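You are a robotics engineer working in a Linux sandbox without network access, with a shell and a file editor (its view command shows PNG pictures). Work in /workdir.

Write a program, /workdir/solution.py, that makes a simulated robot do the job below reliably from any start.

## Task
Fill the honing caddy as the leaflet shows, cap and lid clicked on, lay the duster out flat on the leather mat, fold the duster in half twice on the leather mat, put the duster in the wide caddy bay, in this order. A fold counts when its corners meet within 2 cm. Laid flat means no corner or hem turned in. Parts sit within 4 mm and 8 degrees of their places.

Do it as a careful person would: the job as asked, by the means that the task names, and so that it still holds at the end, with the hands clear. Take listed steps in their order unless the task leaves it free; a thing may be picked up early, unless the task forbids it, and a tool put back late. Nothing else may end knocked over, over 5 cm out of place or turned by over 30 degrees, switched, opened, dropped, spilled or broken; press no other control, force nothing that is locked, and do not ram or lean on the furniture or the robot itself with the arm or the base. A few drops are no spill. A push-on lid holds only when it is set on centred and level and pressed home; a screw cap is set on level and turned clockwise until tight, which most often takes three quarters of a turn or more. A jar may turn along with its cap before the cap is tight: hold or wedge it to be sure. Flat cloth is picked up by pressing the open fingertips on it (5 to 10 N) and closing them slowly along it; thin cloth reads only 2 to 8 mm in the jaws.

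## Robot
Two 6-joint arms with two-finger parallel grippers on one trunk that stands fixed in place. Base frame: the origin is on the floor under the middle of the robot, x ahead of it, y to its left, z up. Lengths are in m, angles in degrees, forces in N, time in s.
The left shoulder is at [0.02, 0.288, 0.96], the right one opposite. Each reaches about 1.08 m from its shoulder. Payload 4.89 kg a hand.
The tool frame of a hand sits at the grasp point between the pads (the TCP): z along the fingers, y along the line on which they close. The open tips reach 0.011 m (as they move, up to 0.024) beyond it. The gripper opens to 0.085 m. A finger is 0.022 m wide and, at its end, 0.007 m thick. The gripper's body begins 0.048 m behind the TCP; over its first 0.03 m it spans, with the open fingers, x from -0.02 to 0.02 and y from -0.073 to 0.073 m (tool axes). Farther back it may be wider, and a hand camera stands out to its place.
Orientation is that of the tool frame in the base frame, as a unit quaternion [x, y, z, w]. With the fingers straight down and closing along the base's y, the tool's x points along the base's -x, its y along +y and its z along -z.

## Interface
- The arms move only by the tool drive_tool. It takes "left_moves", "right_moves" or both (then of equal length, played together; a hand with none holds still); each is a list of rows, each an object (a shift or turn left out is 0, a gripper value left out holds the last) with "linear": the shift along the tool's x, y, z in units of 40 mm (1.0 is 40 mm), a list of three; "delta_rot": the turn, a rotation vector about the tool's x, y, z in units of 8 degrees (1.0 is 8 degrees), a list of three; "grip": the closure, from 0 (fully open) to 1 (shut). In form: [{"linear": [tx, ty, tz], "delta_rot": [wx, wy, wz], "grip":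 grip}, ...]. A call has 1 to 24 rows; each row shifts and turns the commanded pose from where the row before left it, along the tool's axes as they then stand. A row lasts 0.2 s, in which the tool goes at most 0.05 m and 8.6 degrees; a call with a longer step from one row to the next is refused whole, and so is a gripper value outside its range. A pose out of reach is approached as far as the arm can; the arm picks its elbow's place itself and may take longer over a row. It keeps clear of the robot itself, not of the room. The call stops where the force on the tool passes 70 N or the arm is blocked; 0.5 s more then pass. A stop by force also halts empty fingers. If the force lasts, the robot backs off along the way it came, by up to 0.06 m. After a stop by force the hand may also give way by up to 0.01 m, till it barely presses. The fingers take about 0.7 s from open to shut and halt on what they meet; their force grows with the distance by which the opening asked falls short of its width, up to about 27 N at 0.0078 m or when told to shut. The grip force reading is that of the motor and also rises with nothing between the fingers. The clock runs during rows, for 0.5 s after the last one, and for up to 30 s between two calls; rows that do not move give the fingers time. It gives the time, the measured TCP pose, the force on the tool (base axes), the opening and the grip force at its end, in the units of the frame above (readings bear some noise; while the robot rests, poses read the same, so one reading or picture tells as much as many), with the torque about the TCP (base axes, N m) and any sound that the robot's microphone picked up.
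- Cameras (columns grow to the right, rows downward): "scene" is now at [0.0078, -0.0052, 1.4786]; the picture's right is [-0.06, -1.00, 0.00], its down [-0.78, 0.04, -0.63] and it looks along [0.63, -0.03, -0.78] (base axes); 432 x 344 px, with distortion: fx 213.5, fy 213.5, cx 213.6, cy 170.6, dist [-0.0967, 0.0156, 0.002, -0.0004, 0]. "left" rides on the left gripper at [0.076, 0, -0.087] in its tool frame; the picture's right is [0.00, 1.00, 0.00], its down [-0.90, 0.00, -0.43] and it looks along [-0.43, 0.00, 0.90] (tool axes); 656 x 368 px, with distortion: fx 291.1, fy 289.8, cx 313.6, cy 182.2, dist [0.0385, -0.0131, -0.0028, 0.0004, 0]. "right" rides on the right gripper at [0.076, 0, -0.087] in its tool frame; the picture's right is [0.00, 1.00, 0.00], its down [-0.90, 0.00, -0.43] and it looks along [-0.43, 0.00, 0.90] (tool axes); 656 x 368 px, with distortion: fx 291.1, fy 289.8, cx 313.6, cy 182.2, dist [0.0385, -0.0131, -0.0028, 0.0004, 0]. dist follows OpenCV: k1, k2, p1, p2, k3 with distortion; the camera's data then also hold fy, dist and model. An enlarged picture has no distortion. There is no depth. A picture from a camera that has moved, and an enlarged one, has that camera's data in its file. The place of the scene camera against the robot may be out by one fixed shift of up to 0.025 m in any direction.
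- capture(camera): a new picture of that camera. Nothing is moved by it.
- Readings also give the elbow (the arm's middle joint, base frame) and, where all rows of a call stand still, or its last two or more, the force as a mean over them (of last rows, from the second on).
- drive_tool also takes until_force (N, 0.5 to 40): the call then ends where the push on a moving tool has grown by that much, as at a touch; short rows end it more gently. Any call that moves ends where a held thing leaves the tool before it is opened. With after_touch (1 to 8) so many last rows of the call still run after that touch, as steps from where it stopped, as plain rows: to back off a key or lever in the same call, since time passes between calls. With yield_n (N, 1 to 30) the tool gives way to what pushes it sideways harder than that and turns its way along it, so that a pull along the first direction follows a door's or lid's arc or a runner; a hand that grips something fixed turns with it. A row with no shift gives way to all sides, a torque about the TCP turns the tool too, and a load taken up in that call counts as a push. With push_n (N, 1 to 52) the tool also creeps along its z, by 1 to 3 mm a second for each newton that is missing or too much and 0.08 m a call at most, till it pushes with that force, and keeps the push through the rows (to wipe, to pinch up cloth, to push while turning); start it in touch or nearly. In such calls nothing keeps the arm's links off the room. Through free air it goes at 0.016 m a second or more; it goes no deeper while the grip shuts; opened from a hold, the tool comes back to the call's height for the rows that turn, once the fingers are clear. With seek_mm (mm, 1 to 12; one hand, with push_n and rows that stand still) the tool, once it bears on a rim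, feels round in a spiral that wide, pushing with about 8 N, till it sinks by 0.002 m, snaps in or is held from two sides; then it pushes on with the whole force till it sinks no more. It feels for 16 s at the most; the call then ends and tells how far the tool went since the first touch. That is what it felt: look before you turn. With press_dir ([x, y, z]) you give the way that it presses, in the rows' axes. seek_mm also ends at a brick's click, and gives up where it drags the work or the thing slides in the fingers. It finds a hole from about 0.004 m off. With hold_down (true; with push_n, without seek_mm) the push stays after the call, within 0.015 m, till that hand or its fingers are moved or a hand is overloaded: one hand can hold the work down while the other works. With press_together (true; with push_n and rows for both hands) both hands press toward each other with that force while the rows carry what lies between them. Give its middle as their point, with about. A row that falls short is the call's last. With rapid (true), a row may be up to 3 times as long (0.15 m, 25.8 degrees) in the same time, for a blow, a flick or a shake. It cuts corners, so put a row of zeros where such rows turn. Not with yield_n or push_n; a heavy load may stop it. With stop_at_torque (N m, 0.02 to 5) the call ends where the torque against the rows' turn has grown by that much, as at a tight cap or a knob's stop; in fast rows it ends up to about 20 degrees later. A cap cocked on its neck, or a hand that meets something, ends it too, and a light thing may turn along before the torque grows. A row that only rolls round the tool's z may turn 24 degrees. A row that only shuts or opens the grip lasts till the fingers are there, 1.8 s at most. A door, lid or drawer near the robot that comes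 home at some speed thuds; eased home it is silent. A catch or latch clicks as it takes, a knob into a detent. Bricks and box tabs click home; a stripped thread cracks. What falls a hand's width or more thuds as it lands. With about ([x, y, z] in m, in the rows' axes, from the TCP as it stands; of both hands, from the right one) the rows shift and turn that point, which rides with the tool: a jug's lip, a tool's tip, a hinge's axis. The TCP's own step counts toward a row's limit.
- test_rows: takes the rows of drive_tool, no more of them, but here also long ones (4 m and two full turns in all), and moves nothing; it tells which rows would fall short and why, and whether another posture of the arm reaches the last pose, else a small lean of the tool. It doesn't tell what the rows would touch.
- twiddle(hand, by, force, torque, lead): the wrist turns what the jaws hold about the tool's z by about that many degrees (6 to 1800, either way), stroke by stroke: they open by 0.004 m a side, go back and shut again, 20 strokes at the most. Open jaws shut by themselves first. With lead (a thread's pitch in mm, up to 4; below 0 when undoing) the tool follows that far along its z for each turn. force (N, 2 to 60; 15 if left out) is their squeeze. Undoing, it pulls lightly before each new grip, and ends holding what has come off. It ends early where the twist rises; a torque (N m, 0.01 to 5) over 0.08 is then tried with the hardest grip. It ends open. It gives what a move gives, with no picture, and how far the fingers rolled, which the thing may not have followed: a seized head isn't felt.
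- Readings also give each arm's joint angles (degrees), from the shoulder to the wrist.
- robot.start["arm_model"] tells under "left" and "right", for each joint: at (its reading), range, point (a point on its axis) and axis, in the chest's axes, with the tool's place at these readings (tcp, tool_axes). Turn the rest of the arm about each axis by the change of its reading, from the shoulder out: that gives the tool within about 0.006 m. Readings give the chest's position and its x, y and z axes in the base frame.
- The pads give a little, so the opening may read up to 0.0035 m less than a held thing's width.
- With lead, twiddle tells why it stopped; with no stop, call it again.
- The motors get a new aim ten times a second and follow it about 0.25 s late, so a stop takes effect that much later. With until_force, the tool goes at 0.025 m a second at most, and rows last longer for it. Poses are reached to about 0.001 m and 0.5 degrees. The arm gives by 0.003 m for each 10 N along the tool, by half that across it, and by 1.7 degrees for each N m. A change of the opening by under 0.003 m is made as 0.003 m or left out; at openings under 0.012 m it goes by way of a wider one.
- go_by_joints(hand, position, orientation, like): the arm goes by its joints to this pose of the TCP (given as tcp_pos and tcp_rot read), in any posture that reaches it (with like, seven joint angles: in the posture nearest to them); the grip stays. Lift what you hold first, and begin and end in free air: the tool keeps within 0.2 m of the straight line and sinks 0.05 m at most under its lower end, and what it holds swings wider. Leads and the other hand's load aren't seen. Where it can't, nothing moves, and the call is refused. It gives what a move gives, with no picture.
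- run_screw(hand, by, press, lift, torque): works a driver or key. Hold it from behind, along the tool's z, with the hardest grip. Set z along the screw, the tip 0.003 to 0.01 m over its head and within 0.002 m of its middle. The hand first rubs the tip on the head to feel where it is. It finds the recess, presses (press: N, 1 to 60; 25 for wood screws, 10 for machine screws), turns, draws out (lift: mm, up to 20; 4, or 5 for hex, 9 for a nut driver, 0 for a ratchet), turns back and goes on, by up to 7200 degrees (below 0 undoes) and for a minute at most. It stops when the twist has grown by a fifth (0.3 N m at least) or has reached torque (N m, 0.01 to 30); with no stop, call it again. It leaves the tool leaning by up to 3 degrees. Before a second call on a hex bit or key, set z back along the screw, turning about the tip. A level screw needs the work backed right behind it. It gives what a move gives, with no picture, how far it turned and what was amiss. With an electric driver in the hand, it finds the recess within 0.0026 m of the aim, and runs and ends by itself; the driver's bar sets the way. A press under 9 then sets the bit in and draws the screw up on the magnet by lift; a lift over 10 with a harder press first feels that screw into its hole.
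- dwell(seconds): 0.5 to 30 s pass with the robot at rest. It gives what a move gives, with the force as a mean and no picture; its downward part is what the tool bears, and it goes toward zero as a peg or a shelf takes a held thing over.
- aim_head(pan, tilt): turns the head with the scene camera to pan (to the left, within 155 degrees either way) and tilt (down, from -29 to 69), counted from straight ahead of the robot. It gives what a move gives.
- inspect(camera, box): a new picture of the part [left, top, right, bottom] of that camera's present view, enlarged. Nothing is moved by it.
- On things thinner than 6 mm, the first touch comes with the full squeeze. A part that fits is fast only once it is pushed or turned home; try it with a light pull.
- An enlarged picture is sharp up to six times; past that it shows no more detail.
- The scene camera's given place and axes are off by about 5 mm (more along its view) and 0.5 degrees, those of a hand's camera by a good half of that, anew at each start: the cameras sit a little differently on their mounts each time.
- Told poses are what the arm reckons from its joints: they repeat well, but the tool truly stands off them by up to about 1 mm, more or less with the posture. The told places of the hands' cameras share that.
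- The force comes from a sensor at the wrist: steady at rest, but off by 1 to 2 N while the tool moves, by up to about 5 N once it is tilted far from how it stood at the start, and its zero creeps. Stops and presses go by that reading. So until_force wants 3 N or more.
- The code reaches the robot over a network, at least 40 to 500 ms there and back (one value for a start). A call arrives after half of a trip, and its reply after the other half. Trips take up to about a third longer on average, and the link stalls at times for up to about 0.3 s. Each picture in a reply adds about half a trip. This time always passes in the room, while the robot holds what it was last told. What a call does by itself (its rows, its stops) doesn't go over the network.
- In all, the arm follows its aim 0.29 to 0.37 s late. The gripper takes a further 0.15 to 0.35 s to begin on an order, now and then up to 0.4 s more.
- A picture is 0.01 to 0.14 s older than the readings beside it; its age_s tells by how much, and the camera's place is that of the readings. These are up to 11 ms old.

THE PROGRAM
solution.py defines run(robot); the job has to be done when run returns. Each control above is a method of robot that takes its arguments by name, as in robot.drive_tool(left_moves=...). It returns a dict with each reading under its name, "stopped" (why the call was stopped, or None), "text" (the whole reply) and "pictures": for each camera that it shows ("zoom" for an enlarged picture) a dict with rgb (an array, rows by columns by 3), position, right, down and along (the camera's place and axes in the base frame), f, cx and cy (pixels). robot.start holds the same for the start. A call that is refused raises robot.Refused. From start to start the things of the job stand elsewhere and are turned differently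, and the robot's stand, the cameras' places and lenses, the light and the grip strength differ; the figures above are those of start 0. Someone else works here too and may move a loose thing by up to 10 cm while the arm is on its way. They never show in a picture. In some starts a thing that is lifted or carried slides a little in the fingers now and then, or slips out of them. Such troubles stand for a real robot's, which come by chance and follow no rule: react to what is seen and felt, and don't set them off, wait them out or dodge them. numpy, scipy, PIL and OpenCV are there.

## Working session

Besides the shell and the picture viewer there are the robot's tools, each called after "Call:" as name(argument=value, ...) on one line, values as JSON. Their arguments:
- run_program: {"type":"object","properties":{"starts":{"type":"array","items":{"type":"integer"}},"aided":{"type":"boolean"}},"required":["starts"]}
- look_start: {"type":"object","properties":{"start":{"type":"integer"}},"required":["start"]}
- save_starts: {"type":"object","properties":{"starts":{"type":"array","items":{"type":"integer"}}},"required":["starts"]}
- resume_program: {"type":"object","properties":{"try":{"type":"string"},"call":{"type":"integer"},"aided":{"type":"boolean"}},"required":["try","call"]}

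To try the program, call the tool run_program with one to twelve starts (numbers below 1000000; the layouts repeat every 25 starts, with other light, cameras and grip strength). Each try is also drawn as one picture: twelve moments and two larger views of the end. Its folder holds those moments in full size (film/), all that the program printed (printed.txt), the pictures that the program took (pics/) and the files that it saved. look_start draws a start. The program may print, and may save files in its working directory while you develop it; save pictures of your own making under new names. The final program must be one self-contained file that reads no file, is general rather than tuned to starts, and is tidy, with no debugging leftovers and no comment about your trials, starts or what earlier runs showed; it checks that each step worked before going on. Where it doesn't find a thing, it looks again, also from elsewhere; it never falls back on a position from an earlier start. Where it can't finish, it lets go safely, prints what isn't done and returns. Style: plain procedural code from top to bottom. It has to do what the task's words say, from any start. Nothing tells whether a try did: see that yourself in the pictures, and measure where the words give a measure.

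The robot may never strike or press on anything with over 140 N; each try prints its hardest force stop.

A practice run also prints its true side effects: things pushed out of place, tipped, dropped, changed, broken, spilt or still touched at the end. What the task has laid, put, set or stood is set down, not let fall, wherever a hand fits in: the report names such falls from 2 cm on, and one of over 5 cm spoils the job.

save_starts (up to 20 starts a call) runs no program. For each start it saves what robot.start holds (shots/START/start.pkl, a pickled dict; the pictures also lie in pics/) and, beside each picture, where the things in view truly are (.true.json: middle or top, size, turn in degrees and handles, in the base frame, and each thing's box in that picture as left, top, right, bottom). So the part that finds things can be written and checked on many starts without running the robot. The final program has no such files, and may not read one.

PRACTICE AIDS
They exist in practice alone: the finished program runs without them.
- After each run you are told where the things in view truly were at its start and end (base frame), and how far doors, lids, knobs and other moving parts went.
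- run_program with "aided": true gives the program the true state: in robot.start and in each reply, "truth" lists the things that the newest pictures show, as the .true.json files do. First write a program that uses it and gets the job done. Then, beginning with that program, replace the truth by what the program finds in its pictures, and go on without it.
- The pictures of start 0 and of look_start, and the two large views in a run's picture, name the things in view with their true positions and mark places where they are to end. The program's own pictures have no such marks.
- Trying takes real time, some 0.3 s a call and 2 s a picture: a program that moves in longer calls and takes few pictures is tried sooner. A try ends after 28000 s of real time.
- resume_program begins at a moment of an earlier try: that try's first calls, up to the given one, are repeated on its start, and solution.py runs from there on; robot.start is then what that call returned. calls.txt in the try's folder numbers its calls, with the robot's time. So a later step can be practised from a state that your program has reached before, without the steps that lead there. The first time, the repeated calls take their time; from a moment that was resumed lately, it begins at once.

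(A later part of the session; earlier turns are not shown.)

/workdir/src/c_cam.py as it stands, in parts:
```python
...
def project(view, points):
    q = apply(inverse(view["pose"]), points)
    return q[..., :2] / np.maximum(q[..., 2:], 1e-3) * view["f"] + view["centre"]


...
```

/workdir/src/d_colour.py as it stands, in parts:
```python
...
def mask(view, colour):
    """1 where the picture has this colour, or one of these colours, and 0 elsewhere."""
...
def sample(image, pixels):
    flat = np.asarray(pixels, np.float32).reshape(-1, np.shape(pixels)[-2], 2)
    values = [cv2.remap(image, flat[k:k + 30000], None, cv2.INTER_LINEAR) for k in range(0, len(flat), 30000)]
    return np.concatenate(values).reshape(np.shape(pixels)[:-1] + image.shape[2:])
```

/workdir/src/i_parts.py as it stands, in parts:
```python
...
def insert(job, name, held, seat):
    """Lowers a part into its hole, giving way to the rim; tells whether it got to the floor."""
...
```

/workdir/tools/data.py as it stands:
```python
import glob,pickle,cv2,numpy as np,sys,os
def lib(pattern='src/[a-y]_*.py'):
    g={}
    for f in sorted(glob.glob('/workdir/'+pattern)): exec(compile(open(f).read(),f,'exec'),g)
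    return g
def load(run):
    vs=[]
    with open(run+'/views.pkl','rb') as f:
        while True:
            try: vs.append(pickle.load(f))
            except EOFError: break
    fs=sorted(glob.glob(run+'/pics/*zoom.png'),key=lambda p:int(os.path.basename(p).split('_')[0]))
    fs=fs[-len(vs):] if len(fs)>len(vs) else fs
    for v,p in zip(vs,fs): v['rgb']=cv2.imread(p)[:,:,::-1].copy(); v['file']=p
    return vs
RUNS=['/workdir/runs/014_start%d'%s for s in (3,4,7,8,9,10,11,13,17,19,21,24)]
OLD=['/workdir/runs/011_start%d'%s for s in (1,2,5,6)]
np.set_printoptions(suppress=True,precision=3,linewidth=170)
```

Call:
run_program(starts=[26,27,31,33,43,46,49,37,44,30,34,35], aided=true)

```text
start 26: the program ran to its end; ended at 9 s after 8 calls; force stops 0; side effects: none; picture: runs/016_start26/film.png
truly, at the start (base frame, m): honing caddy middle [0.847, -0.293, 0.755], turned -45.0 degrees; coarse bench stone middle [0.66, -0.403, 0.761], turned -49.0 degrees; coarse slip stone middle [0.792, -0.518, 0.746], turned -135.0 degrees; medium bench stone middle [0.632, -0.27, 0.761], turned -45.0 degrees; medium slip stone middle [0.725, -0.421, 0.746], turned 0.0 degrees; fine bench stone middle [0.805, -0.439, 0.761], turned -49.0 degrees; fine slip stone middle [0.615, -0.158, 0.746], turned -135.0 degrees; brass wire brush middle [0.934, -0.537, 0.746], turned -150.0 degrees; honing oil bottle middle [1.053, -0.534, 0.79], turned -59.0 degrees; polishing paste pot middle [1.097, -0.364, 0.764], turned -114.0 degrees; nozzle cap middle [0.69, -0.329, 0.754], turned -67.0 degrees; paste pot lid middle [0.484, -0.183, 0.746], turned -130.0 degrees; duster middle [0.447, -0.09, 0.756], its own corners [[0.536, -0.123, 0.743], [0.486, -0.151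, 0.741], [0.323, -0.041, 0.741], [0.515, 0.008, 0.744]], 40% lying open; leather mat top [0.686, 0.057, 0.743], turned -45.0 degrees; wide caddy bay top [0.795, -0.241, 0.748], turned -45.0 degrees
truly, at the end (base frame, m): honing caddy middle [0.847, -0.293, 0.755], turned -45.0 degrees; coarse bench stone middle [0.66, -0.403, 0.761], turned -49.0 degrees; coarse slip stone middle [0.792, -0.518, 0.746], turned -135.0 degrees; medium bench stone middle [0.632, -0.27, 0.761], turned -45.0 degrees; medium slip stone middle [0.725, -0.421, 0.746], turned 0.0 degrees; fine bench stone middle [0.805, -0.439, 0.761], turned -49.0 degrees; fine slip stone middle [0.615, -0.158, 0.746], turned -135.0 degrees; brass wire brush middle [0.934, -0.537, 0.746], turned -150.0 degrees; honing oil bottle middle [1.053, -0.534, 0.79], turned -59.0 degrees; polishing paste pot middle [1.097, -0.364, 0.764], turned -114.0 degrees; nozzle cap middle [0.69, -0.329, 0.754], turned -67.0 degrees; paste pot lid middle [0.484, -0.183, 0.746], turned -130.0 degrees; duster middle [0.447, -0.09, 0.756], its own corners [[0.536, -0.123, 0.743], [0.486, -0.151, 0.741], [0.323, -0.041, 0.741], [0.515, 0.008, 0.744]], 40% lying open; leather mat top [0.686, 0.057, 0.743], turned -45.0 degrees; wide caddy bay top [0.795, -0.241, 0.748], turned -45.0 degrees
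Not done: the caddy and the mat weren't found.
calls 8 real 14 cpu 2

start 27: the program ran to its end; ended at 45 s after 30 calls; force stops 0; side effects: none; picture: runs/016_start27/film.png
truly, at the start (base frame, m): honing caddy middle [0.893, -0.218, 0.755], turned 134.0 degrees; coarse bench stone middle [0.785, -0.323, 0.761], turned -52.0 degrees; coarse slip stone middle [0.838, -0.469, 0.746], turned 0.0 degrees; medium bench stone middle [0.552, -0.223, 0.761], turned -42.0 degrees; medium slip stone middle [0.759, -0.384, 0.746], turned 0.0 degrees; fine bench stone middle [0.711, -0.392, 0.761], turned -48.0 degrees; fine slip stone middle [0.647, -0.116, 0.746], turned 45.0 degrees; brass wire brush middle [0.976, -0.434, 0.746], turned -125.0 degrees; honing oil bottle middle [1.073, -0.441, 0.79], turned 107.0 degrees; polishing paste pot middle [1.023, -0.535, 0.764], turned -127.0 degrees; nozzle cap middle [0.58, -0.086, 0.754], turned 7.0 degrees; paste pot lid middle [0.683, -0.234, 0.746], turned -64.0 degrees; duster middle [0.473, -0.036, 0.758], its own corners [[0.577, -0.062, 0.754], [0.516, -0.1, 0.75], [0.368, 0.012, 0.741], [0.538, 0.022, 0.741]], 35% lying open; leather mat top [0.686, 0.127, 0.743], turned -45.0 degrees; wide caddy bay top [0.944, -0.271, 0.748], turned 134.0 degrees
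truly, at the end (base frame, m): honing caddy middle [0.893, -0.218, 0.755], turned 134.0 degrees; coarse bench stone middle [0.785, -0.323, 0.761], turned -52.0 degrees; coarse slip stone middle [0.838, -0.469, 0.746], turned 0.0 degrees; medium bench stone middle [0.552, -0.223, 0.761], turned -42.0 degrees; medium slip stone middle [0.759, -0.384, 0.746], turned 0.0 degrees; fine bench stone middle [0.711, -0.392, 0.761], turned -48.0 degrees; fine slip stone middle [0.647, -0.116, 0.746], turned 45.0 degrees; brass wire brush middle [0.976, -0.434, 0.746], turned -125.0 degrees; honing oil bottle middle [1.073, -0.441, 0.79], turned 107.0 degrees; polishing paste pot middle [1.023, -0.535, 0.764], turned -127.0 degrees; nozzle cap middle [0.58, -0.086, 0.754], turned 7.0 degrees; paste pot lid middle [0.683, -0.234, 0.746], turned -64.0 degrees; duster middle [0.473, -0.036, 0.758], its own corners [[0.577, -0.062, 0.754], [0.516, -0.1, 0.75], [0.368, 0.012, 0.741], [0.538, 0.022, 0.741]], 35% lying open; leather mat top [0.686, 0.127, 0.743], turned -45.0 degrees; wide caddy bay top [0.944, -0.271, 0.748], turned 134.0 degrees; yoke wing nut middle [1.202, -0.623, 0.886], turned -45.0 degrees
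Not done: the caddy and the mat weren't found.
calls 30 real 64 cpu 3

start 31: the program ran to its end; ended at 9 s after 8 calls; force stops 0; side effects: none; picture: runs/016_start31/film.png
truly, at the start (base frame, m): honing caddy middle [0.94, -0.266, 0.755], turned -42.0 degrees; coarse bench stone middle [0.849, -0.389, 0.761], turned -62.0 degrees; coarse slip stone middle [0.885, -0.526, 0.746], turned 0.0 degrees; medium bench stone middle [0.744, -0.276, 0.761], turned -53.0 degrees; medium slip stone middle [0.776, -0.383, 0.746], turned 0.0 degrees; fine bench stone middle [0.935, -0.498, 0.761], turned -47.0 degrees; fine slip stone middle [0.701, -0.308, 0.746], turned 0.0 degrees; brass wire brush middle [0.988, -0.559, 0.746], turned -131.0 degrees; honing oil bottle middle [1.109, -0.476, 0.79], turned -30.0 degrees; polishing paste pot middle [1.033, -0.595, 0.764], turned 10.0 degrees; nozzle cap middle [0.637, -0.275, 0.754], turned 168.0 degrees; paste pot lid middle [0.649, -0.204, 0.746], turned -51.0 degrees; duster middle [0.521, -0.101, 0.753], its own corners [[0.63, -0.142, 0.75], [0.582, -0.171, 0.741], [0.42, -0.059, 0.741], [0.558, 0.022, 0.741]], 46% lying open; leather mat top [0.757, 0.056, 0.743], turned -45.0 degrees; wide caddy bay top [0.885, -0.216, 0.748], turned -42.0 degrees
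truly, at the end (base frame, m): honing caddy middle [0.94, -0.266, 0.755], turned -42.0 degrees; coarse bench stone middle [0.849, -0.389, 0.761], turned -62.0 degrees; coarse slip stone middle [0.885, -0.526, 0.746], turned 0.0 degrees; medium bench stone middle [0.744, -0.276, 0.761], turned -53.0 degrees; medium slip stone middle [0.776, -0.383, 0.746], turned 0.0 degrees; fine bench stone middle [0.935, -0.498, 0.761], turned -47.0 degrees; fine slip stone middle [0.701, -0.308, 0.746], turned 0.0 degrees; brass wire brush middle [0.988, -0.559, 0.746], turned -131.0 degrees; honing oil bottle middle [1.109, -0.476, 0.79], turned -30.0 degrees; polishing paste pot middle [1.033, -0.595, 0.764], turned 10.0 degrees; nozzle cap middle [0.637, -0.275, 0.754], turned 168.0 degrees; paste pot lid middle [0.649, -0.204, 0.746], turned -51.0 degrees; duster middle [0.521, -0.101, 0.753], its own corners [[0.63, -0.142, 0.75], [0.582, -0.171, 0.741], [0.42, -0.059, 0.741], [0.558, 0.022, 0.741]], 46% lying open; leather mat top [0.757, 0.056, 0.743], turned -45.0 degrees; wide caddy bay top [0.885, -0.216, 0.748], turned -42.0 degrees
Not done: the caddy and the mat weren't found.
calls 8 real 14 cpu 2

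start 33: the program ran to its end; ended at 359 s after 202 calls; force stops 0; side effects: none; picture: runs/016_start33/film.png
truly, at the start (base frame, m): honing caddy middle [0.818, -0.24, 0.755], turned -45.0 degrees; coarse bench stone middle [0.735, -0.384, 0.761], turned -43.0 degrees; coarse slip stone middle [0.831, -0.477, 0.746], turned 0.0 degrees; medium bench stone middle [0.576, -0.134, 0.761], turned -111.0 degrees; medium slip stone middle [0.701, -0.432, 0.746], turned 45.0 degrees; fine bench stone middle [0.784, -0.54, 0.761], turned -48.0 degrees; fine slip stone middle [0.625, -0.262, 0.746], turned 0.0 degrees; brass wire brush middle [0.948, -0.444, 0.746], turned -134.0 degrees; honing oil bottle middle [1.019, -0.524, 0.79], turned 46.0 degrees; polishing paste pot middle [1.086, -0.441, 0.764], turned -119.0 degrees; nozzle cap middle [0.675, -0.309, 0.754], turned -111.0 degrees; paste pot lid middle [0.535, -0.237, 0.746], turned 152.0 degrees; duster middle [0.387, -0.039, 0.754], its own corners [[0.498, -0.07, 0.752], [0.438, -0.119, 0.741], [0.253, -0.055, 0.729], [0.415, 0.081, 0.741]], 45% lying open; leather mat top [0.651, 0.092, 0.743], turned -45.0 degrees; wide caddy bay top [0.766, -0.188, 0.748], turned -45.0 degrees
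truly, at the end (base frame, m): honing caddy middle [0.818, -0.24, 0.755], turned -45.0 degrees; coarse bench stone middle [0.87, -0.326, 0.769], turned -45.0 degrees; coarse slip stone middle [0.859, -0.258, 0.785], turned -45.0 degrees; medium bench stone middle [0.848, -0.348, 0.769], turned 135.0 degrees; medium slip stone middle [0.886, -0.284, 0.785], turned -44.0 degrees; fine bench stone middle [0.825, -0.369, 0.769], turned -45.0 degrees; fine slip stone middle [0.912, -0.31, 0.785], turned -45.0 degrees; brass wire brush middle [0.938, -0.336, 0.802], turned 46.0 degrees; honing oil bottle middle [0.908, -0.229, 0.798], turned 99.0 degrees; polishing paste pot middle [0.961, -0.282, 0.772], turned 178.0 degrees; nozzle cap middle [0.908, -0.229, 0.842], turned -108.0 degrees; paste pot lid middle [0.961, -0.282, 0.795], turned -173.0 degrees; duster middle [0.387, -0.039, 0.754], its own corners [[0.498, -0.07, 0.752], [0.438, -0.119, 0.741], [0.253, -0.055, 0.729], [0.415, 0.081, 0.741]], 45% lying open; leather mat top [0.651, 0.092, 0.743], turned -45.0 degrees; wide caddy bay top [0.766, -0.188, 0.748], turned -45.0 degrees; honing caddy leaflet middle [1.016, -0.112, 0.873], turned -48.0 degrees
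calls 202 real 582 cpu 21

start 43: the program ran to its end; ended at 392 s after 256 calls; force stops 0; side effects: none; picture: runs/016_start43/film.png
truly, at the start (base frame, m): honing caddy middle [0.856, -0.212, 0.755], turned -45.0 degrees; coarse bench stone middle [0.763, -0.329, 0.761], turned 123.0 degrees; coarse slip stone middle [0.824, -0.475, 0.746], turned 0.0 degrees; medium bench stone middle [0.68, -0.24, 0.761], turned -56.0 degrees; medium slip stone middle [0.708, -0.357, 0.746], turned 0.0 degrees; fine bench stone middle [1.047, -0.471, 0.761], turned -115.0 degrees; fine slip stone middle [0.578, -0.224, 0.746], turned -135.0 degrees; brass wire brush middle [0.917, -0.509, 0.746], turned -134.0 degrees; honing oil bottle middle [1.004, -0.412, 0.79], turned 52.0 degrees; polishing paste pot middle [0.84, -0.4, 0.764], turned -144.0 degrees; nozzle cap middle [0.528, -0.098, 0.754], turned 30.0 degrees; paste pot lid middle [0.609, -0.118, 0.746], turned 40.0 degrees; duster middle [0.436, -0.021, 0.756], its own corners [[0.541, -0.039, 0.744], [0.492, -0.069, 0.745], [0.296, -0.003, 0.741], [0.5, 0.065, 0.741]], 40% lying open; leather mat top [0.686, 0.127, 0.743], turned -45.0 degrees; wide caddy bay top [0.804, -0.16, 0.748], turned -45.0 degrees
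truly, at the end (base frame, m): honing caddy middle [0.856, -0.212, 0.755], turned -45.0 degrees; coarse bench stone middle [0.907, -0.298, 0.769], turned 135.0 degrees; coarse slip stone middle [0.897, -0.23, 0.785], turned -45.0 degrees; medium bench stone middle [0.885, -0.32, 0.769], turned -45.0 degrees; medium slip stone middle [0.923, -0.256, 0.785], turned -44.0 degrees; fine bench stone middle [0.863, -0.342, 0.769], turned 135.0 degrees; fine slip stone middle [0.949, -0.282, 0.785], turned -45.0 degrees; brass wire brush middle [0.976, -0.308, 0.802], turned 45.0 degrees; honing oil bottle middle [0.946, -0.201, 0.798], turned 93.0 degrees; polishing paste pot middle [0.997, -0.254, 0.772], turned -100.0 degrees; nozzle cap middle [0.528, -0.098, 0.754], turned 30.0 degrees; paste pot lid middle [0.739, -0.123, 0.765], turned 46.0 degrees; duster middle [0.436, -0.021, 0.756], its own corners [[0.541, -0.039, 0.744], [0.492, -0.069, 0.745], [0.296, -0.003, 0.741], [0.5, 0.065, 0.741]], 40% lying open; leather mat top [0.686, 0.127, 0.743], turned -45.0 degrees; wide caddy bay top [0.804, -0.16, 0.748], turned -45.0 degrees; yoke wing nut middle [1.202, -0.623, 0.886], turned -45.0 degrees
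Not done: lid, cap
calls 256 real 645 cpu 32

start 46: the program ran to its end; ended at 56 s after 48 calls; force stops 0; side effects: none; picture: runs/016_start46/film.png
truly, at the start (base frame, m): honing caddy middle [0.913, -0.161, 0.755], turned -49.0 degrees; coarse bench stone middle [0.823, -0.306, 0.761], turned -58.0 degrees; coarse slip stone middle [0.905, -0.4, 0.746], turned 27.0 degrees; medium bench stone middle [0.69, -0.165, 0.761], turned 136.0 degrees; medium slip stone middle [0.735, -0.292, 0.746], turned 0.0 degrees; fine bench stone middle [0.913, -0.502, 0.761], turned -42.0 degrees; fine slip stone middle [0.661, -0.23, 0.746], turned 0.0 degrees; brass wire brush middle [0.963, -0.44, 0.746], turned -127.0 degrees; honing oil bottle middle [1.136, -0.364, 0.79], turned 115.0 degrees; polishing paste pot middle [1.067, -0.464, 0.764], turned 77.0 degrees; nozzle cap middle [0.444, -0.045, 0.754], turned 63.0 degrees; paste pot lid middle [0.619, -0.1, 0.746], turned 143.0 degrees; duster middle [0.48, 0.039, 0.753], its own corners [[0.59, 0.007, 0.756], [0.534, -0.037, 0.743], [0.37, 0.089, 0.742], [0.54, 0.102, 0.741]], 39% lying open; leather mat top [0.721, 0.162, 0.743], turned -45.0 degrees; wide caddy bay top [0.865, -0.106, 0.748], turned -49.0 degrees
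truly, at the end (base frame, m): honing caddy middle [0.913, -0.161, 0.755], turned -49.0 degrees; coarse bench stone middle [0.823, -0.306, 0.761], turned -58.0 degrees; coarse slip stone middle [0.905, -0.4, 0.746], turned 27.0 degrees; medium bench stone middle [0.69, -0.165, 0.761], turned 136.0 degrees; medium slip stone middle [0.735, -0.292, 0.746], turned 0.0 degrees; fine bench stone middle [0.913, -0.502, 0.761], turned -42.0 degrees; fine slip stone middle [0.661, -0.23, 0.746], turned 0.0 degrees; brass wire brush middle [0.963, -0.44, 0.746], turned -127.0 degrees; honing oil bottle middle [1.136, -0.364, 0.79], turned 115.0 degrees; polishing paste pot middle [1.067, -0.464, 0.764], turned 77.0 degrees; nozzle cap middle [0.444, -0.045, 0.754], turned 63.0 degrees; paste pot lid middle [0.619, -0.1, 0.746], turned 143.0 degrees; duster middle [0.48, 0.039, 0.753], its own corners [[0.59, 0.007, 0.756], [0.534, -0.037, 0.743], [0.37, 0.089, 0.742], [0.54, 0.102, 0.741]], 39% lying open; leather mat top [0.721, 0.162, 0.743], turned -45.0 degrees; wide caddy bay top [0.865, -0.106, 0.748], turned -49.0 degrees; honing caddy leaflet middle [1.133, -0.047, 0.873], turned -45.0 degrees
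Not done: the caddy and the mat weren't found.
calls 48 real 90 cpu 6

start 49: the program ran to its end; ended at 9 s after 8 calls; force stops 0; side effects: none; picture: runs/016_start49/film.png
truly, at the start (base frame, m): honing caddy middle [0.891, -0.177, 0.755], turned -45.0 degrees; coarse bench stone middle [0.772, -0.382, 0.761], turned -38.0 degrees; coarse slip stone middle [0.858, -0.448, 0.746], turned 0.0 degrees; medium bench stone middle [0.874, -0.373, 0.761], turned -48.0 degrees; medium slip stone middle [0.742, -0.237, 0.746], turned 0.0 degrees; fine bench stone middle [1.061, -0.439, 0.761], turned -137.0 degrees; fine slip stone middle [0.655, -0.069, 0.746], turned 0.0 degrees; brass wire brush middle [0.975, -0.409, 0.746], turned -110.0 degrees; honing oil bottle middle [1.124, -0.268, 0.79], turned 86.0 degrees; polishing paste pot middle [1.078, -0.335, 0.764], turned -68.0 degrees; nozzle cap middle [0.587, 0.044, 0.754], turned -137.0 degrees; paste pot lid middle [0.633, -0.164, 0.746], turned 160.0 degrees; duster middle [0.471, 0.027, 0.754], its own corners [[0.577, -0.013, 0.753], [0.531, -0.035, 0.745], [0.385, 0.09, 0.741], [0.514, 0.121, 0.741]], 39% lying open; leather mat top [0.721, 0.163, 0.743], turned -45.0 degrees; wide caddy bay top [0.839, -0.125, 0.748], turned -45.0 degrees
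truly, at the end (base frame, m): honing caddy middle [0.891, -0.177, 0.755], turned -45.0 degrees; coarse bench stone middle [0.772, -0.382, 0.761], turned -38.0 degrees; coarse slip stone middle [0.858, -0.448, 0.746], turned 0.0 degrees; medium bench stone middle [0.874, -0.373, 0.761], turned -48.0 degrees; medium slip stone middle [0.742, -0.237, 0.746], turned 0.0 degrees; fine bench stone middle [1.061, -0.439, 0.761], turned -137.0 degrees; fine slip stone middle [0.655, -0.069, 0.746], turned 0.0 degrees; brass wire brush middle [0.975, -0.409, 0.746], turned -110.0 degrees; honing oil bottle middle [1.124, -0.268, 0.79], turned 86.0 degrees; polishing paste pot middle [1.078, -0.335, 0.764], turned -68.0 degrees; nozzle cap middle [0.587, 0.044, 0.754], turned -137.0 degrees; paste pot lid middle [0.633, -0.164, 0.746], turned 160.0 degrees; duster middle [0.471, 0.027, 0.754], its own corners [[0.577, -0.013, 0.753], [0.531, -0.035, 0.745], [0.385, 0.09, 0.741], [0.514, 0.121, 0.741]], 39% lying open; leather mat top [0.721, 0.163, 0.743], turned -45.0 degrees; wide caddy bay top [0.839, -0.125, 0.748], turned -45.0 degrees
Not done: the caddy and the mat weren't found.
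calls 8 real 15 cpu 1

start 37: the program ran to its end; ended at 11 s after 8 calls; force stops 0; side effects: none; picture: runs/016_start37/film.png
truly, at the start (base frame, m): honing caddy middle [0.808, -0.246, 0.755], turned -43.0 degrees; coarse bench stone middle [0.536, -0.167, 0.761], turned 134.0 degrees; coarse slip stone middle [0.742, -0.39, 0.746], turned -135.0 degrees; medium bench stone middle [0.614, -0.256, 0.761], turned -42.0 degrees; medium slip stone middle [0.705, -0.419, 0.746], turned 0.0 degrees; fine bench stone middle [0.984, -0.519, 0.761], turned -104.0 degrees; fine slip stone middle [0.589, -0.313, 0.746], turned 0.0 degrees; brass wire brush middle [0.876, -0.518, 0.746], turned -149.0 degrees; honing oil bottle middle [0.932, -0.598, 0.79], turned -168.0 degrees; polishing paste pot middle [1.092, -0.37, 0.764], turned 76.0 degrees; nozzle cap middle [0.552, -0.098, 0.754], turned -91.0 degrees; paste pot lid middle [0.498, -0.204, 0.746], turned -36.0 degrees; duster middle [0.397, -0.06, 0.755], its own corners [[0.501, -0.1, 0.747], [0.452, -0.127, 0.745], [0.266, -0.019, 0.741], [0.458, 0.005, 0.741]], 38% lying open; leather mat top [0.651, 0.092, 0.743], turned -45.0 degrees; wide caddy bay top [0.754, -0.196, 0.748], turned -43.0 degrees
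truly, at the end (base frame, m): honing caddy middle [0.808, -0.246, 0.755], turned -43.0 degrees; coarse bench stone middle [0.536, -0.167, 0.761], turned 134.0 degrees; coarse slip stone middle [0.742, -0.39, 0.746], turned -135.0 degrees; medium bench stone middle [0.614, -0.256, 0.761], turned -42.0 degrees; medium slip stone middle [0.705, -0.419, 0.746], turned 0.0 degrees; fine bench stone middle [0.984, -0.519, 0.761], turned -104.0 degrees; fine slip stone middle [0.589, -0.313, 0.746], turned 0.0 degrees; brass wire brush middle [0.876, -0.518, 0.746], turned -149.0 degrees; honing oil bottle middle [0.932, -0.598, 0.79], turned -168.0 degrees; polishing paste pot middle [1.092, -0.37, 0.764], turned 76.0 degrees; nozzle cap middle [0.552, -0.098, 0.754], turned -91.0 degrees; paste pot lid middle [0.498, -0.204, 0.746], turned -36.0 degrees; duster middle [0.397, -0.06, 0.755], its own corners [[0.501, -0.1, 0.747], [0.452, -0.127, 0.745], [0.266, -0.019, 0.741], [0.458, 0.005, 0.741]], 38% lying open; leather mat top [0.651, 0.092, 0.743], turned -45.0 degrees; wide caddy bay top [0.754, -0.196, 0.748], turned -43.0 degrees
Not done: the caddy and the mat weren't found.
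calls 8 real 17 cpu 1

start 44: the program ran to its end; ended at 357 s after 226 calls; force stops 0; side effects: none; picture: runs/016_start44/film.png
truly, at the start (base frame, m): honing caddy middle [0.833, -0.243, 0.755], turned -41.0 degrees; coarse bench stone middle [0.651, -0.277, 0.761], turned 135.0 degrees; coarse slip stone middle [0.8, -0.476, 0.746], turned 0.0 degrees; medium bench stone middle [0.531, -0.281, 0.761], turned 140.0 degrees; medium slip stone middle [0.731, -0.41, 0.746], turned -135.0 degrees; fine bench stone middle [1.078, -0.452, 0.761], turned 147.0 degrees; fine slip stone middle [0.601, -0.274, 0.746], turned -135.0 degrees; brass wire brush middle [0.899, -0.515, 0.746], turned -115.0 degrees; honing oil bottle middle [0.94, -0.583, 0.79], turned 46.0 degrees; polishing paste pot middle [1.118, -0.391, 0.764], turned 153.0 degrees; nozzle cap middle [0.578, -0.132, 0.754], turned 49.0 degrees; paste pot lid middle [0.49, -0.153, 0.746], turned -44.0 degrees; duster middle [0.404, -0.039, 0.753], its own corners [[0.51, -0.092, 0.755], [0.456, -0.127, 0.743], [0.29, 0.002, 0.741], [0.45, 0.073, 0.742]], 47% lying open; leather mat top [0.651, 0.092, 0.743], turned -45.0 degrees; wide caddy bay top [0.777, -0.195, 0.748], turned -41.0 degrees
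truly, at the end (base frame, m): honing caddy middle [0.833, -0.243, 0.755], turned -41.0 degrees; coarse bench stone middle [0.891, -0.325, 0.769], turned 139.0 degrees; coarse slip stone middle [0.876, -0.257, 0.785], turned -41.0 degrees; medium bench stone middle [0.871, -0.348, 0.769], turned 139.0 degrees; medium slip stone middle [0.904, -0.281, 0.785], turned -41.0 degrees; fine bench stone middle [0.85, -0.371, 0.769], turned 140.0 degrees; fine slip stone middle [0.931, -0.306, 0.785], turned -41.0 degrees; brass wire brush middle [0.961, -0.33, 0.802], turned 49.0 degrees; honing oil bottle middle [0.923, -0.226, 0.798], turned 113.0 degrees; polishing paste pot middle [0.978, -0.273, 0.772], turned 87.0 degrees; nozzle cap middle [0.923, -0.226, 0.842], turned 39.0 degrees; paste pot lid middle [0.978, -0.273, 0.795], turned 44.0 degrees; duster middle [0.404, -0.039, 0.753], its own corners [[0.51, -0.092, 0.755], [0.456, -0.127, 0.743], [0.29, 0.002, 0.741], [0.45, 0.073, 0.742]], 47% lying open; leather mat top [0.651, 0.092, 0.743], turned -45.0 degrees; wide caddy bay top [0.777, -0.195, 0.748], turned -41.0 degrees; honing caddy leaflet middle [1.039, -0.093, 0.873], turned -45.0 degrees
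calls 226 real 555 cpu 29

start 30: the program ran to its end; ended at 8 s after 8 calls; force stops 0; side effects: none; picture: runs/016_start30/film.png
truly, at the start (base frame, m): honing caddy middle [0.891, -0.177, 0.755], turned -45.0 degrees; coarse bench stone middle [0.6, -0.198, 0.761], turned -45.0 degrees; coarse slip stone middle [0.853, -0.433, 0.746], turned -135.0 degrees; medium bench stone middle [0.735, -0.227, 0.761], turned -35.0 degrees; medium slip stone middle [0.747, -0.297, 0.746], turned -135.0 degrees; fine bench stone middle [0.855, -0.341, 0.761], turned 148.0 degrees; fine slip stone middle [0.667, -0.216, 0.746], turned 0.0 degrees; brass wire brush middle [0.987, -0.439, 0.746], turned -137.0 degrees; honing oil bottle middle [1.122, -0.276, 0.79], turned 79.0 degrees; polishing paste pot middle [1.053, -0.34, 0.764], turned 85.0 degrees; nozzle cap middle [0.64, -0.042, 0.754], turned 143.0 degrees; paste pot lid middle [0.579, -0.082, 0.746], turned 148.0 degrees; duster middle [0.474, 0.017, 0.757], its own corners [[0.582, -0.002, 0.752], [0.532, -0.042, 0.741], [0.353, 0.046, 0.741], [0.514, 0.104, 0.741]], 35% lying open; leather mat top [0.721, 0.162, 0.743], turned -45.0 degrees; wide caddy bay top [0.839, -0.125, 0.748], turned -45.0 degrees
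truly, at the end (base frame, m): honing caddy middle [0.891, -0.177, 0.755], turned -45.0 degrees; coarse bench stone middle [0.6, -0.198, 0.761], turned -45.0 degrees; coarse slip stone middle [0.853, -0.433, 0.746], turned -135.0 degrees; medium bench stone middle [0.735, -0.227, 0.761], turned -35.0 degrees; medium slip stone middle [0.747, -0.297, 0.746], turned -135.0 degrees; fine bench stone middle [0.855, -0.341, 0.761], turned 148.0 degrees; fine slip stone middle [0.667, -0.216, 0.746], turned 0.0 degrees; brass wire brush middle [0.987, -0.439, 0.746], turned -137.0 degrees; honing oil bottle middle [1.122, -0.276, 0.79], turned 79.0 degrees; polishing paste pot middle [1.053, -0.34, 0.764], turned 85.0 degrees; nozzle cap middle [0.64, -0.042, 0.754], turned 143.0 degrees; paste pot lid middle [0.579, -0.082, 0.746], turned 148.0 degrees; duster middle [0.474, 0.017, 0.757], its own corners [[0.582, -0.002, 0.752], [0.532, -0.042, 0.741], [0.353, 0.046, 0.741], [0.514, 0.104, 0.741]], 35% lying open; leather mat top [0.721, 0.162, 0.743], turned -45.0 degrees; wide caddy bay top [0.839, -0.125, 0.748], turned -45.0 degrees
Not done: the caddy and the mat weren't found.
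calls 8 real 14 cpu 2

start 34: the program ran to its end; ended at 212 s after 142 calls; force stops 0; side effects: none; picture: runs/016_start34/film.png
truly, at the start (base frame, m): honing caddy middle [0.888, -0.176, 0.755], turned -44.0 degrees; coarse bench stone middle [0.791, -0.298, 0.761], turned -46.0 degrees; coarse slip stone middle [0.889, -0.381, 0.746], turned 0.0 degrees; medium bench stone middle [0.698, -0.178, 0.761], turned -51.0 degrees; medium slip stone middle [0.765, -0.32, 0.746], turned 0.0 degrees; fine bench stone middle [0.833, -0.446, 0.761], turned -52.0 degrees; fine slip stone middle [0.624, -0.195, 0.746], turned 0.0 degrees; brass wire brush middle [1.023, -0.418, 0.746], turned -139.0 degrees; honing oil bottle middle [1.13, -0.387, 0.79], turned 33.0 degrees; polishing paste pot middle [1.067, -0.471, 0.764], turned -176.0 degrees; nozzle cap middle [0.634, -0.04, 0.754], turned -16.0 degrees; paste pot lid middle [0.606, -0.097, 0.746], turned -143.0 degrees; duster middle [0.466, 0.028, 0.755], its own corners [[0.573, 0.006, 0.75], [0.531, -0.033, 0.743], [0.359, 0.069, 0.741], [0.514, 0.134, 0.741]], 43% lying open; leather mat top [0.721, 0.162, 0.743], turned -45.0 degrees; wide caddy bay top [0.836, -0.125, 0.748], turned -44.0 degrees
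truly, at the end (base frame, m): honing caddy middle [0.888, -0.176, 0.755], turned -44.0 degrees; coarse bench stone middle [0.94, -0.261, 0.769], turned -45.0 degrees; coarse slip stone middle [0.929, -0.193, 0.785], turned -44.0 degrees; medium bench stone middle [0.919, -0.284, 0.769], turned -44.0 degrees; medium slip stone middle [0.957, -0.22, 0.785], turned -45.0 degrees; fine bench stone middle [0.897, -0.305, 0.769], turned -44.0 degrees; fine slip stone middle [0.983, -0.246, 0.785], turned -45.0 degrees; brass wire brush middle [1.023, -0.418, 0.746], turned -139.0 degrees; honing oil bottle middle [0.649, 0.118, 0.793], turned 8.0 degrees; polishing paste pot middle [0.721, 0.046, 0.767], turned -156.0 degrees; nozzle cap middle [0.634, -0.04, 0.754], turned -16.0 degrees; paste pot lid middle [0.606, -0.097, 0.746], turned -143.0 degrees; duster middle [0.466, 0.028, 0.755], its own corners [[0.573, 0.006, 0.75], [0.531, -0.033, 0.743], [0.359, 0.069, 0.741], [0.514, 0.134, 0.741]], 43% lying open; leather mat top [0.721, 0.162, 0.743], turned -45.0 degrees; wide caddy bay top [0.836, -0.125, 0.748], turned -44.0 degrees; honing caddy leaflet middle [1.08, -0.037, 0.873], turned -42.0 degrees
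Not done: brush, pot, bottle, lid, cap
calls 142 real 350 cpu 15

start 35: the program ran to its end; ended at 58 s after 48 calls; force stops 0; side effects: none; picture: runs/016_start35/film.png
truly, at the start (base frame, m): honing caddy middle [0.912, -0.152, 0.755], turned -48.0 degrees; coarse bench stone middle [0.754, -0.349, 0.761], turned 136.0 degrees; coarse slip stone middle [0.862, -0.406, 0.746], turned 0.0 degrees; medium bench stone middle [0.694, -0.152, 0.761], turned -38.0 degrees; medium slip stone middle [0.746, -0.277, 0.746], turned -135.0 degrees; fine bench stone middle [0.85, -0.306, 0.761], turned -54.0 degrees; fine slip stone middle [0.648, -0.177, 0.746], turned -135.0 degrees; brass wire brush middle [0.972, -0.424, 0.746], turned -128.0 degrees; honing oil bottle middle [1.111, -0.344, 0.79], turned -124.0 degrees; polishing paste pot middle [0.997, -0.515, 0.764], turned -168.0 degrees; nozzle cap middle [0.691, -0.227, 0.754], turned 119.0 degrees; paste pot lid middle [0.605, -0.086, 0.746], turned 0.0 degrees; duster middle [0.47, 0.04, 0.755], its own corners [[0.567, -0.025, 0.754], [0.504, -0.042, 0.75], [0.339, 0.075, 0.741], [0.518, 0.16, 0.744]], 47% lying open; leather mat top [0.721, 0.162, 0.743], turned -45.0 degrees; wide caddy bay top [0.863, -0.097, 0.748], turned -48.0 degrees
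truly, at the end (base frame, m): honing caddy middle [0.912, -0.152, 0.755], turned -48.0 degrees; coarse bench stone middle [0.754, -0.349, 0.761], turned 136.0 degrees; coarse slip stone middle [0.862, -0.406, 0.746], turned 0.0 degrees; medium bench stone middle [0.694, -0.152, 0.761], turned -38.0 degrees; medium slip stone middle [0.746, -0.277, 0.746], turned -135.0 degrees; fine bench stone middle [0.85, -0.306, 0.761], turned -54.0 degrees; fine slip stone middle [0.648, -0.177, 0.746], turned -135.0 degrees; brass wire brush middle [0.972, -0.424, 0.746], turned -128.0 degrees; honing oil bottle middle [1.111, -0.344, 0.79], turned -124.0 degrees; polishing paste pot middle [0.997, -0.515, 0.764], turned -168.0 degrees; nozzle cap middle [0.691, -0.227, 0.754], turned 119.0 degrees; paste pot lid middle [0.605, -0.086, 0.746], turned 0.0 degrees; duster middle [0.47, 0.04, 0.755], its own corners [[0.567, -0.025, 0.754], [0.504, -0.042, 0.75], [0.339, 0.075, 0.741], [0.518, 0.16, 0.744]], 47% lying open; leather mat top [0.721, 0.162, 0.743], turned -45.0 degrees; wide caddy bay top [0.863, -0.097, 0.748], turned -48.0 degrees; honing caddy leaflet middle [1.109, -0.022, 0.873], turned -45.0 degrees
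Not done: the caddy and the mat weren't found.
calls 48 real 90 cpu 5
```

```bash
cd /workdir && cat > /tmp/a.py <<'E'
import sys; sys.path.insert(0,'tools')
from data import *
g=lib(); globals().update({k:v for k,v in g.items() if not k.startswith('__')})
ims=[]
for s,k in ((26,0),(31,0),(49,0),(37,0),(30,0),(27,0),(27,3),(46,2),(35,2)):
    vs=load('runs/016_start%d'%s); v=vs[k]; v['rgb']=v['rgb'].astype(np.float32)
    im=v['rgb'][:,:,::-1].astype(np.uint8).copy(); im2=im.copy()
    im2[mask(v,'leather')>0]=(255,0,255); im2[mask(v,'wood')>0]=(0,255,255)
    T=vs[-1]['truth']
    p=project(v,np.array([T['leather mat']['top'],T['wide caddy bay']['top']])); print(s,v['camera'],v['paint'],sample(v['hues'],p).round(2).tolist())
    ims.append(cv2.resize(np.hstack([im,im2]),(660,240)))
cv2.imwrite('pics/m1.png',np.vstack([np.hstack(ims[k:k+3]) for k in range(0,len(ims),3)]))
E
python /tmp/a.py
```

```text
26 scene [-0.085 -0.138  3.844] [[-24.0, 0.49000000953674316, 0.05000000074505806], [-44.470001220703125, 0.5099999904632568, 0.5699999928474426]]
31 scene [-0.132 -0.111  3.918] [[-21.1200008392334, 0.46000000834465027, 0.05000000074505806], [-42.720001220703125, 0.4699999988079071, 0.6299999952316284]]
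49 scene [-0.087 -0.141  3.814] [[-23.989999771118164, 0.4699999988079071, 0.11999999731779099], [-43.47999954223633, 0.4699999988079071, 0.8100000023841858]]
37 scene [-0.116 -0.12   3.916] [[-23.989999771118164, 0.47999998927116394, 0.1599999964237213], [-43.54999923706055, 0.49000000953674316, 0.7799999713897705]]
30 scene [-0.054 -0.163  3.785] [[-25.739999771118164, 0.4699999988079071, 0.09000000357627869], [-42.689998626708984, 0.47999998927116394, 0.75]]
27 scene [-0.144 -0.135  4.512] [[-24.559999465942383, 0.46000000834465027, -0.5299999713897705], [-44.40999984741211, 0.46000000834465027, -0.029999999329447746]]
27 right [-0.098 -0.12   4.166] [[117.22000122070312, 0.11999999731779099, -0.7900000214576721], [-57.970001220703125, 0.3400000035762787, 0.2199999988079071]]
46 right [-0.031 -0.171  4.577] [[-21.8700008392334, 0.46000000834465027, -0.6299999952316284], [-44.08000183105469, 0.47999998927116394, 0.009999999776482582]]
35 right [-0.141 -0.133  4.337] [[-22.610000610351562, 0.47999998927116394, -0.6600000262260437], [-44.41999816894531, 0.49000000953674316, -0.0]]
```

View /workdir/pics/m1.png

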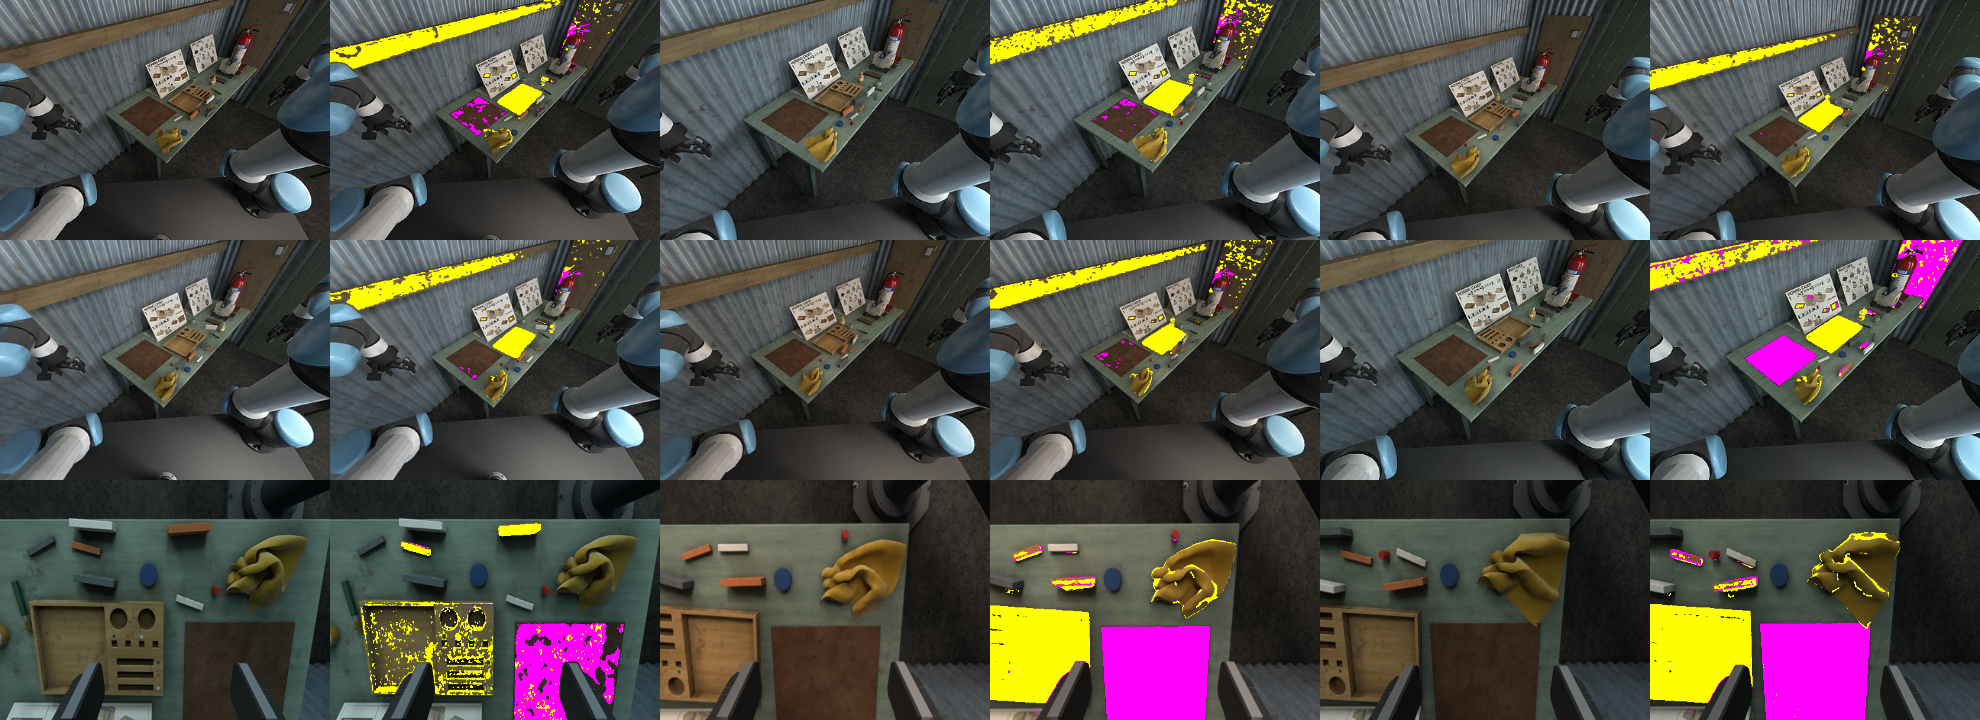

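Call:
save_starts(starts=[100,101,102,103,104,105,106,107,108,109,110,111,112,113,114,115,116,117,118,119])

```text
shots/100: start.pkl, pics/000_scene.true.json, pics/000_right.true.json, pics/000_left.true.json
shots/101: start.pkl, pics/000_scene.true.json, pics/000_right.true.json, pics/000_left.true.json
shots/102: start.pkl, pics/000_scene.true.json, pics/000_right.true.json, pics/000_left.true.json
shots/103: start.pkl, pics/000_scene.true.json, pics/000_right.true.json, pics/000_left.true.json
shots/104: start.pkl, pics/000_scene.true.json, pics/000_right.true.json, pics/000_left.true.json
shots/105: start.pkl, pics/000_scene.true.json, pics/000_right.true.json, pics/000_left.true.json
shots/106: start.pkl, pics/000_scene.true.json, pics/000_right.true.json, pics/000_left.true.json
shots/107: start.pkl, pics/000_scene.true.json, pics/000_right.true.json, pics/000_left.true.json
shots/108: start.pkl, pics/000_scene.true.json, pics/000_right.true.json, pics/000_left.true.json
shots/109: start.pkl, pics/000_scene.true.json, pics/000_right.true.json, pics/000_left.true.json
shots/110: start.pkl, pics/000_scene.true.json, pics/000_right.true.json, pics/000_left.true.json
shots/111: start.pkl, pics/000_scene.true.json, pics/000_right.true.json, pics/000_left.true.json
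shots/112: start.pkl, pics/000_scene.true.json, pics/000_right.true.json, pics/000_left.true.json
shots/113: start.pkl, pics/000_scene.true.json, pics/000_right.true.json, pics/000_left.true.json
shots/114: start.pkl, pics/000_scene.true.json, pics/000_right.true.json, pics/000_left.true.json
shots/115: start.pkl, pics/000_scene.true.json, pics/000_right.true.json, pics/000_left.true.json
shots/116: start.pkl, pics/000_scene.true.json, pics/000_right.true.json, pics/000_left.true.json
shots/117: start.pkl, pics/000_scene.true.json, pics/000_right.true.json, pics/000_left.true.json
shots/118: start.pkl, pics/000_scene.true.json, pics/000_right.true.json, pics/000_left.true.json
shots/119: start.pkl, pics/000_scene.true.json, pics/000_right.true.json, pics/000_left.true.json
```

Call:
save_starts(starts=[120,121,122,123,124,125,126,127,128,129,130,131,132,133,134,135,136,137,138,139])

```text
shots/120: start.pkl, pics/000_scene.true.json, pics/000_right.true.json, pics/000_left.true.json
shots/121: start.pkl, pics/000_scene.true.json, pics/000_right.true.json, pics/000_left.true.json
shots/122: start.pkl, pics/000_scene.true.json, pics/000_right.true.json, pics/000_left.true.json
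shots/123: start.pkl, pics/000_scene.true.json, pics/000_right.true.json, pics/000_left.true.json
shots/124: start.pkl, pics/000_scene.true.json, pics/000_right.true.json, pics/000_left.true.json
shots/125: start.pkl, pics/000_scene.true.json, pics/000_right.true.json, pics/000_left.true.json
shots/126: start.pkl, pics/000_scene.true.json, pics/000_right.true.json, pics/000_left.true.json
shots/127: start.pkl, pics/000_scene.true.json, pics/000_right.true.json, pics/000_left.true.json
shots/128: start.pkl, pics/000_scene.true.json, pics/000_right.true.json, pics/000_left.true.json
shots/129: start.pkl, pics/000_scene.true.json, pics/000_right.true.json, pics/000_left.true.json
shots/130: start.pkl, pics/000_scene.true.json, pics/000_right.true.json, pics/000_left.true.json
shots/131: start.pkl, pics/000_scene.true.json, pics/000_right.true.json, pics/000_left.true.json
shots/132: start.pkl, pics/000_scene.true.json, pics/000_right.true.json, pics/000_left.true.json
shots/133: start.pkl, pics/000_scene.true.json, pics/000_right.true.json, pics/000_left.true.json
shots/134: start.pkl, pics/000_scene.true.json, pics/000_right.true.json, pics/000_left.true.json
shots/135: start.pkl, pics/000_scene.true.json, pics/000_right.true.json, pics/000_left.true.json
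shots/136: start.pkl, pics/000_scene.true.json, pics/000_right.true.json, pics/000_left.true.json
shots/137: start.pkl, pics/000_scene.true.json, pics/000_right.true.json, pics/000_left.true.json
shots/138: start.pkl, pics/000_scene.true.json, pics/000_right.true.json, pics/000_left.true.json
shots/139: start.pkl, pics/000_scene.true.json, pics/000_right.true.json, pics/000_left.true.json
```

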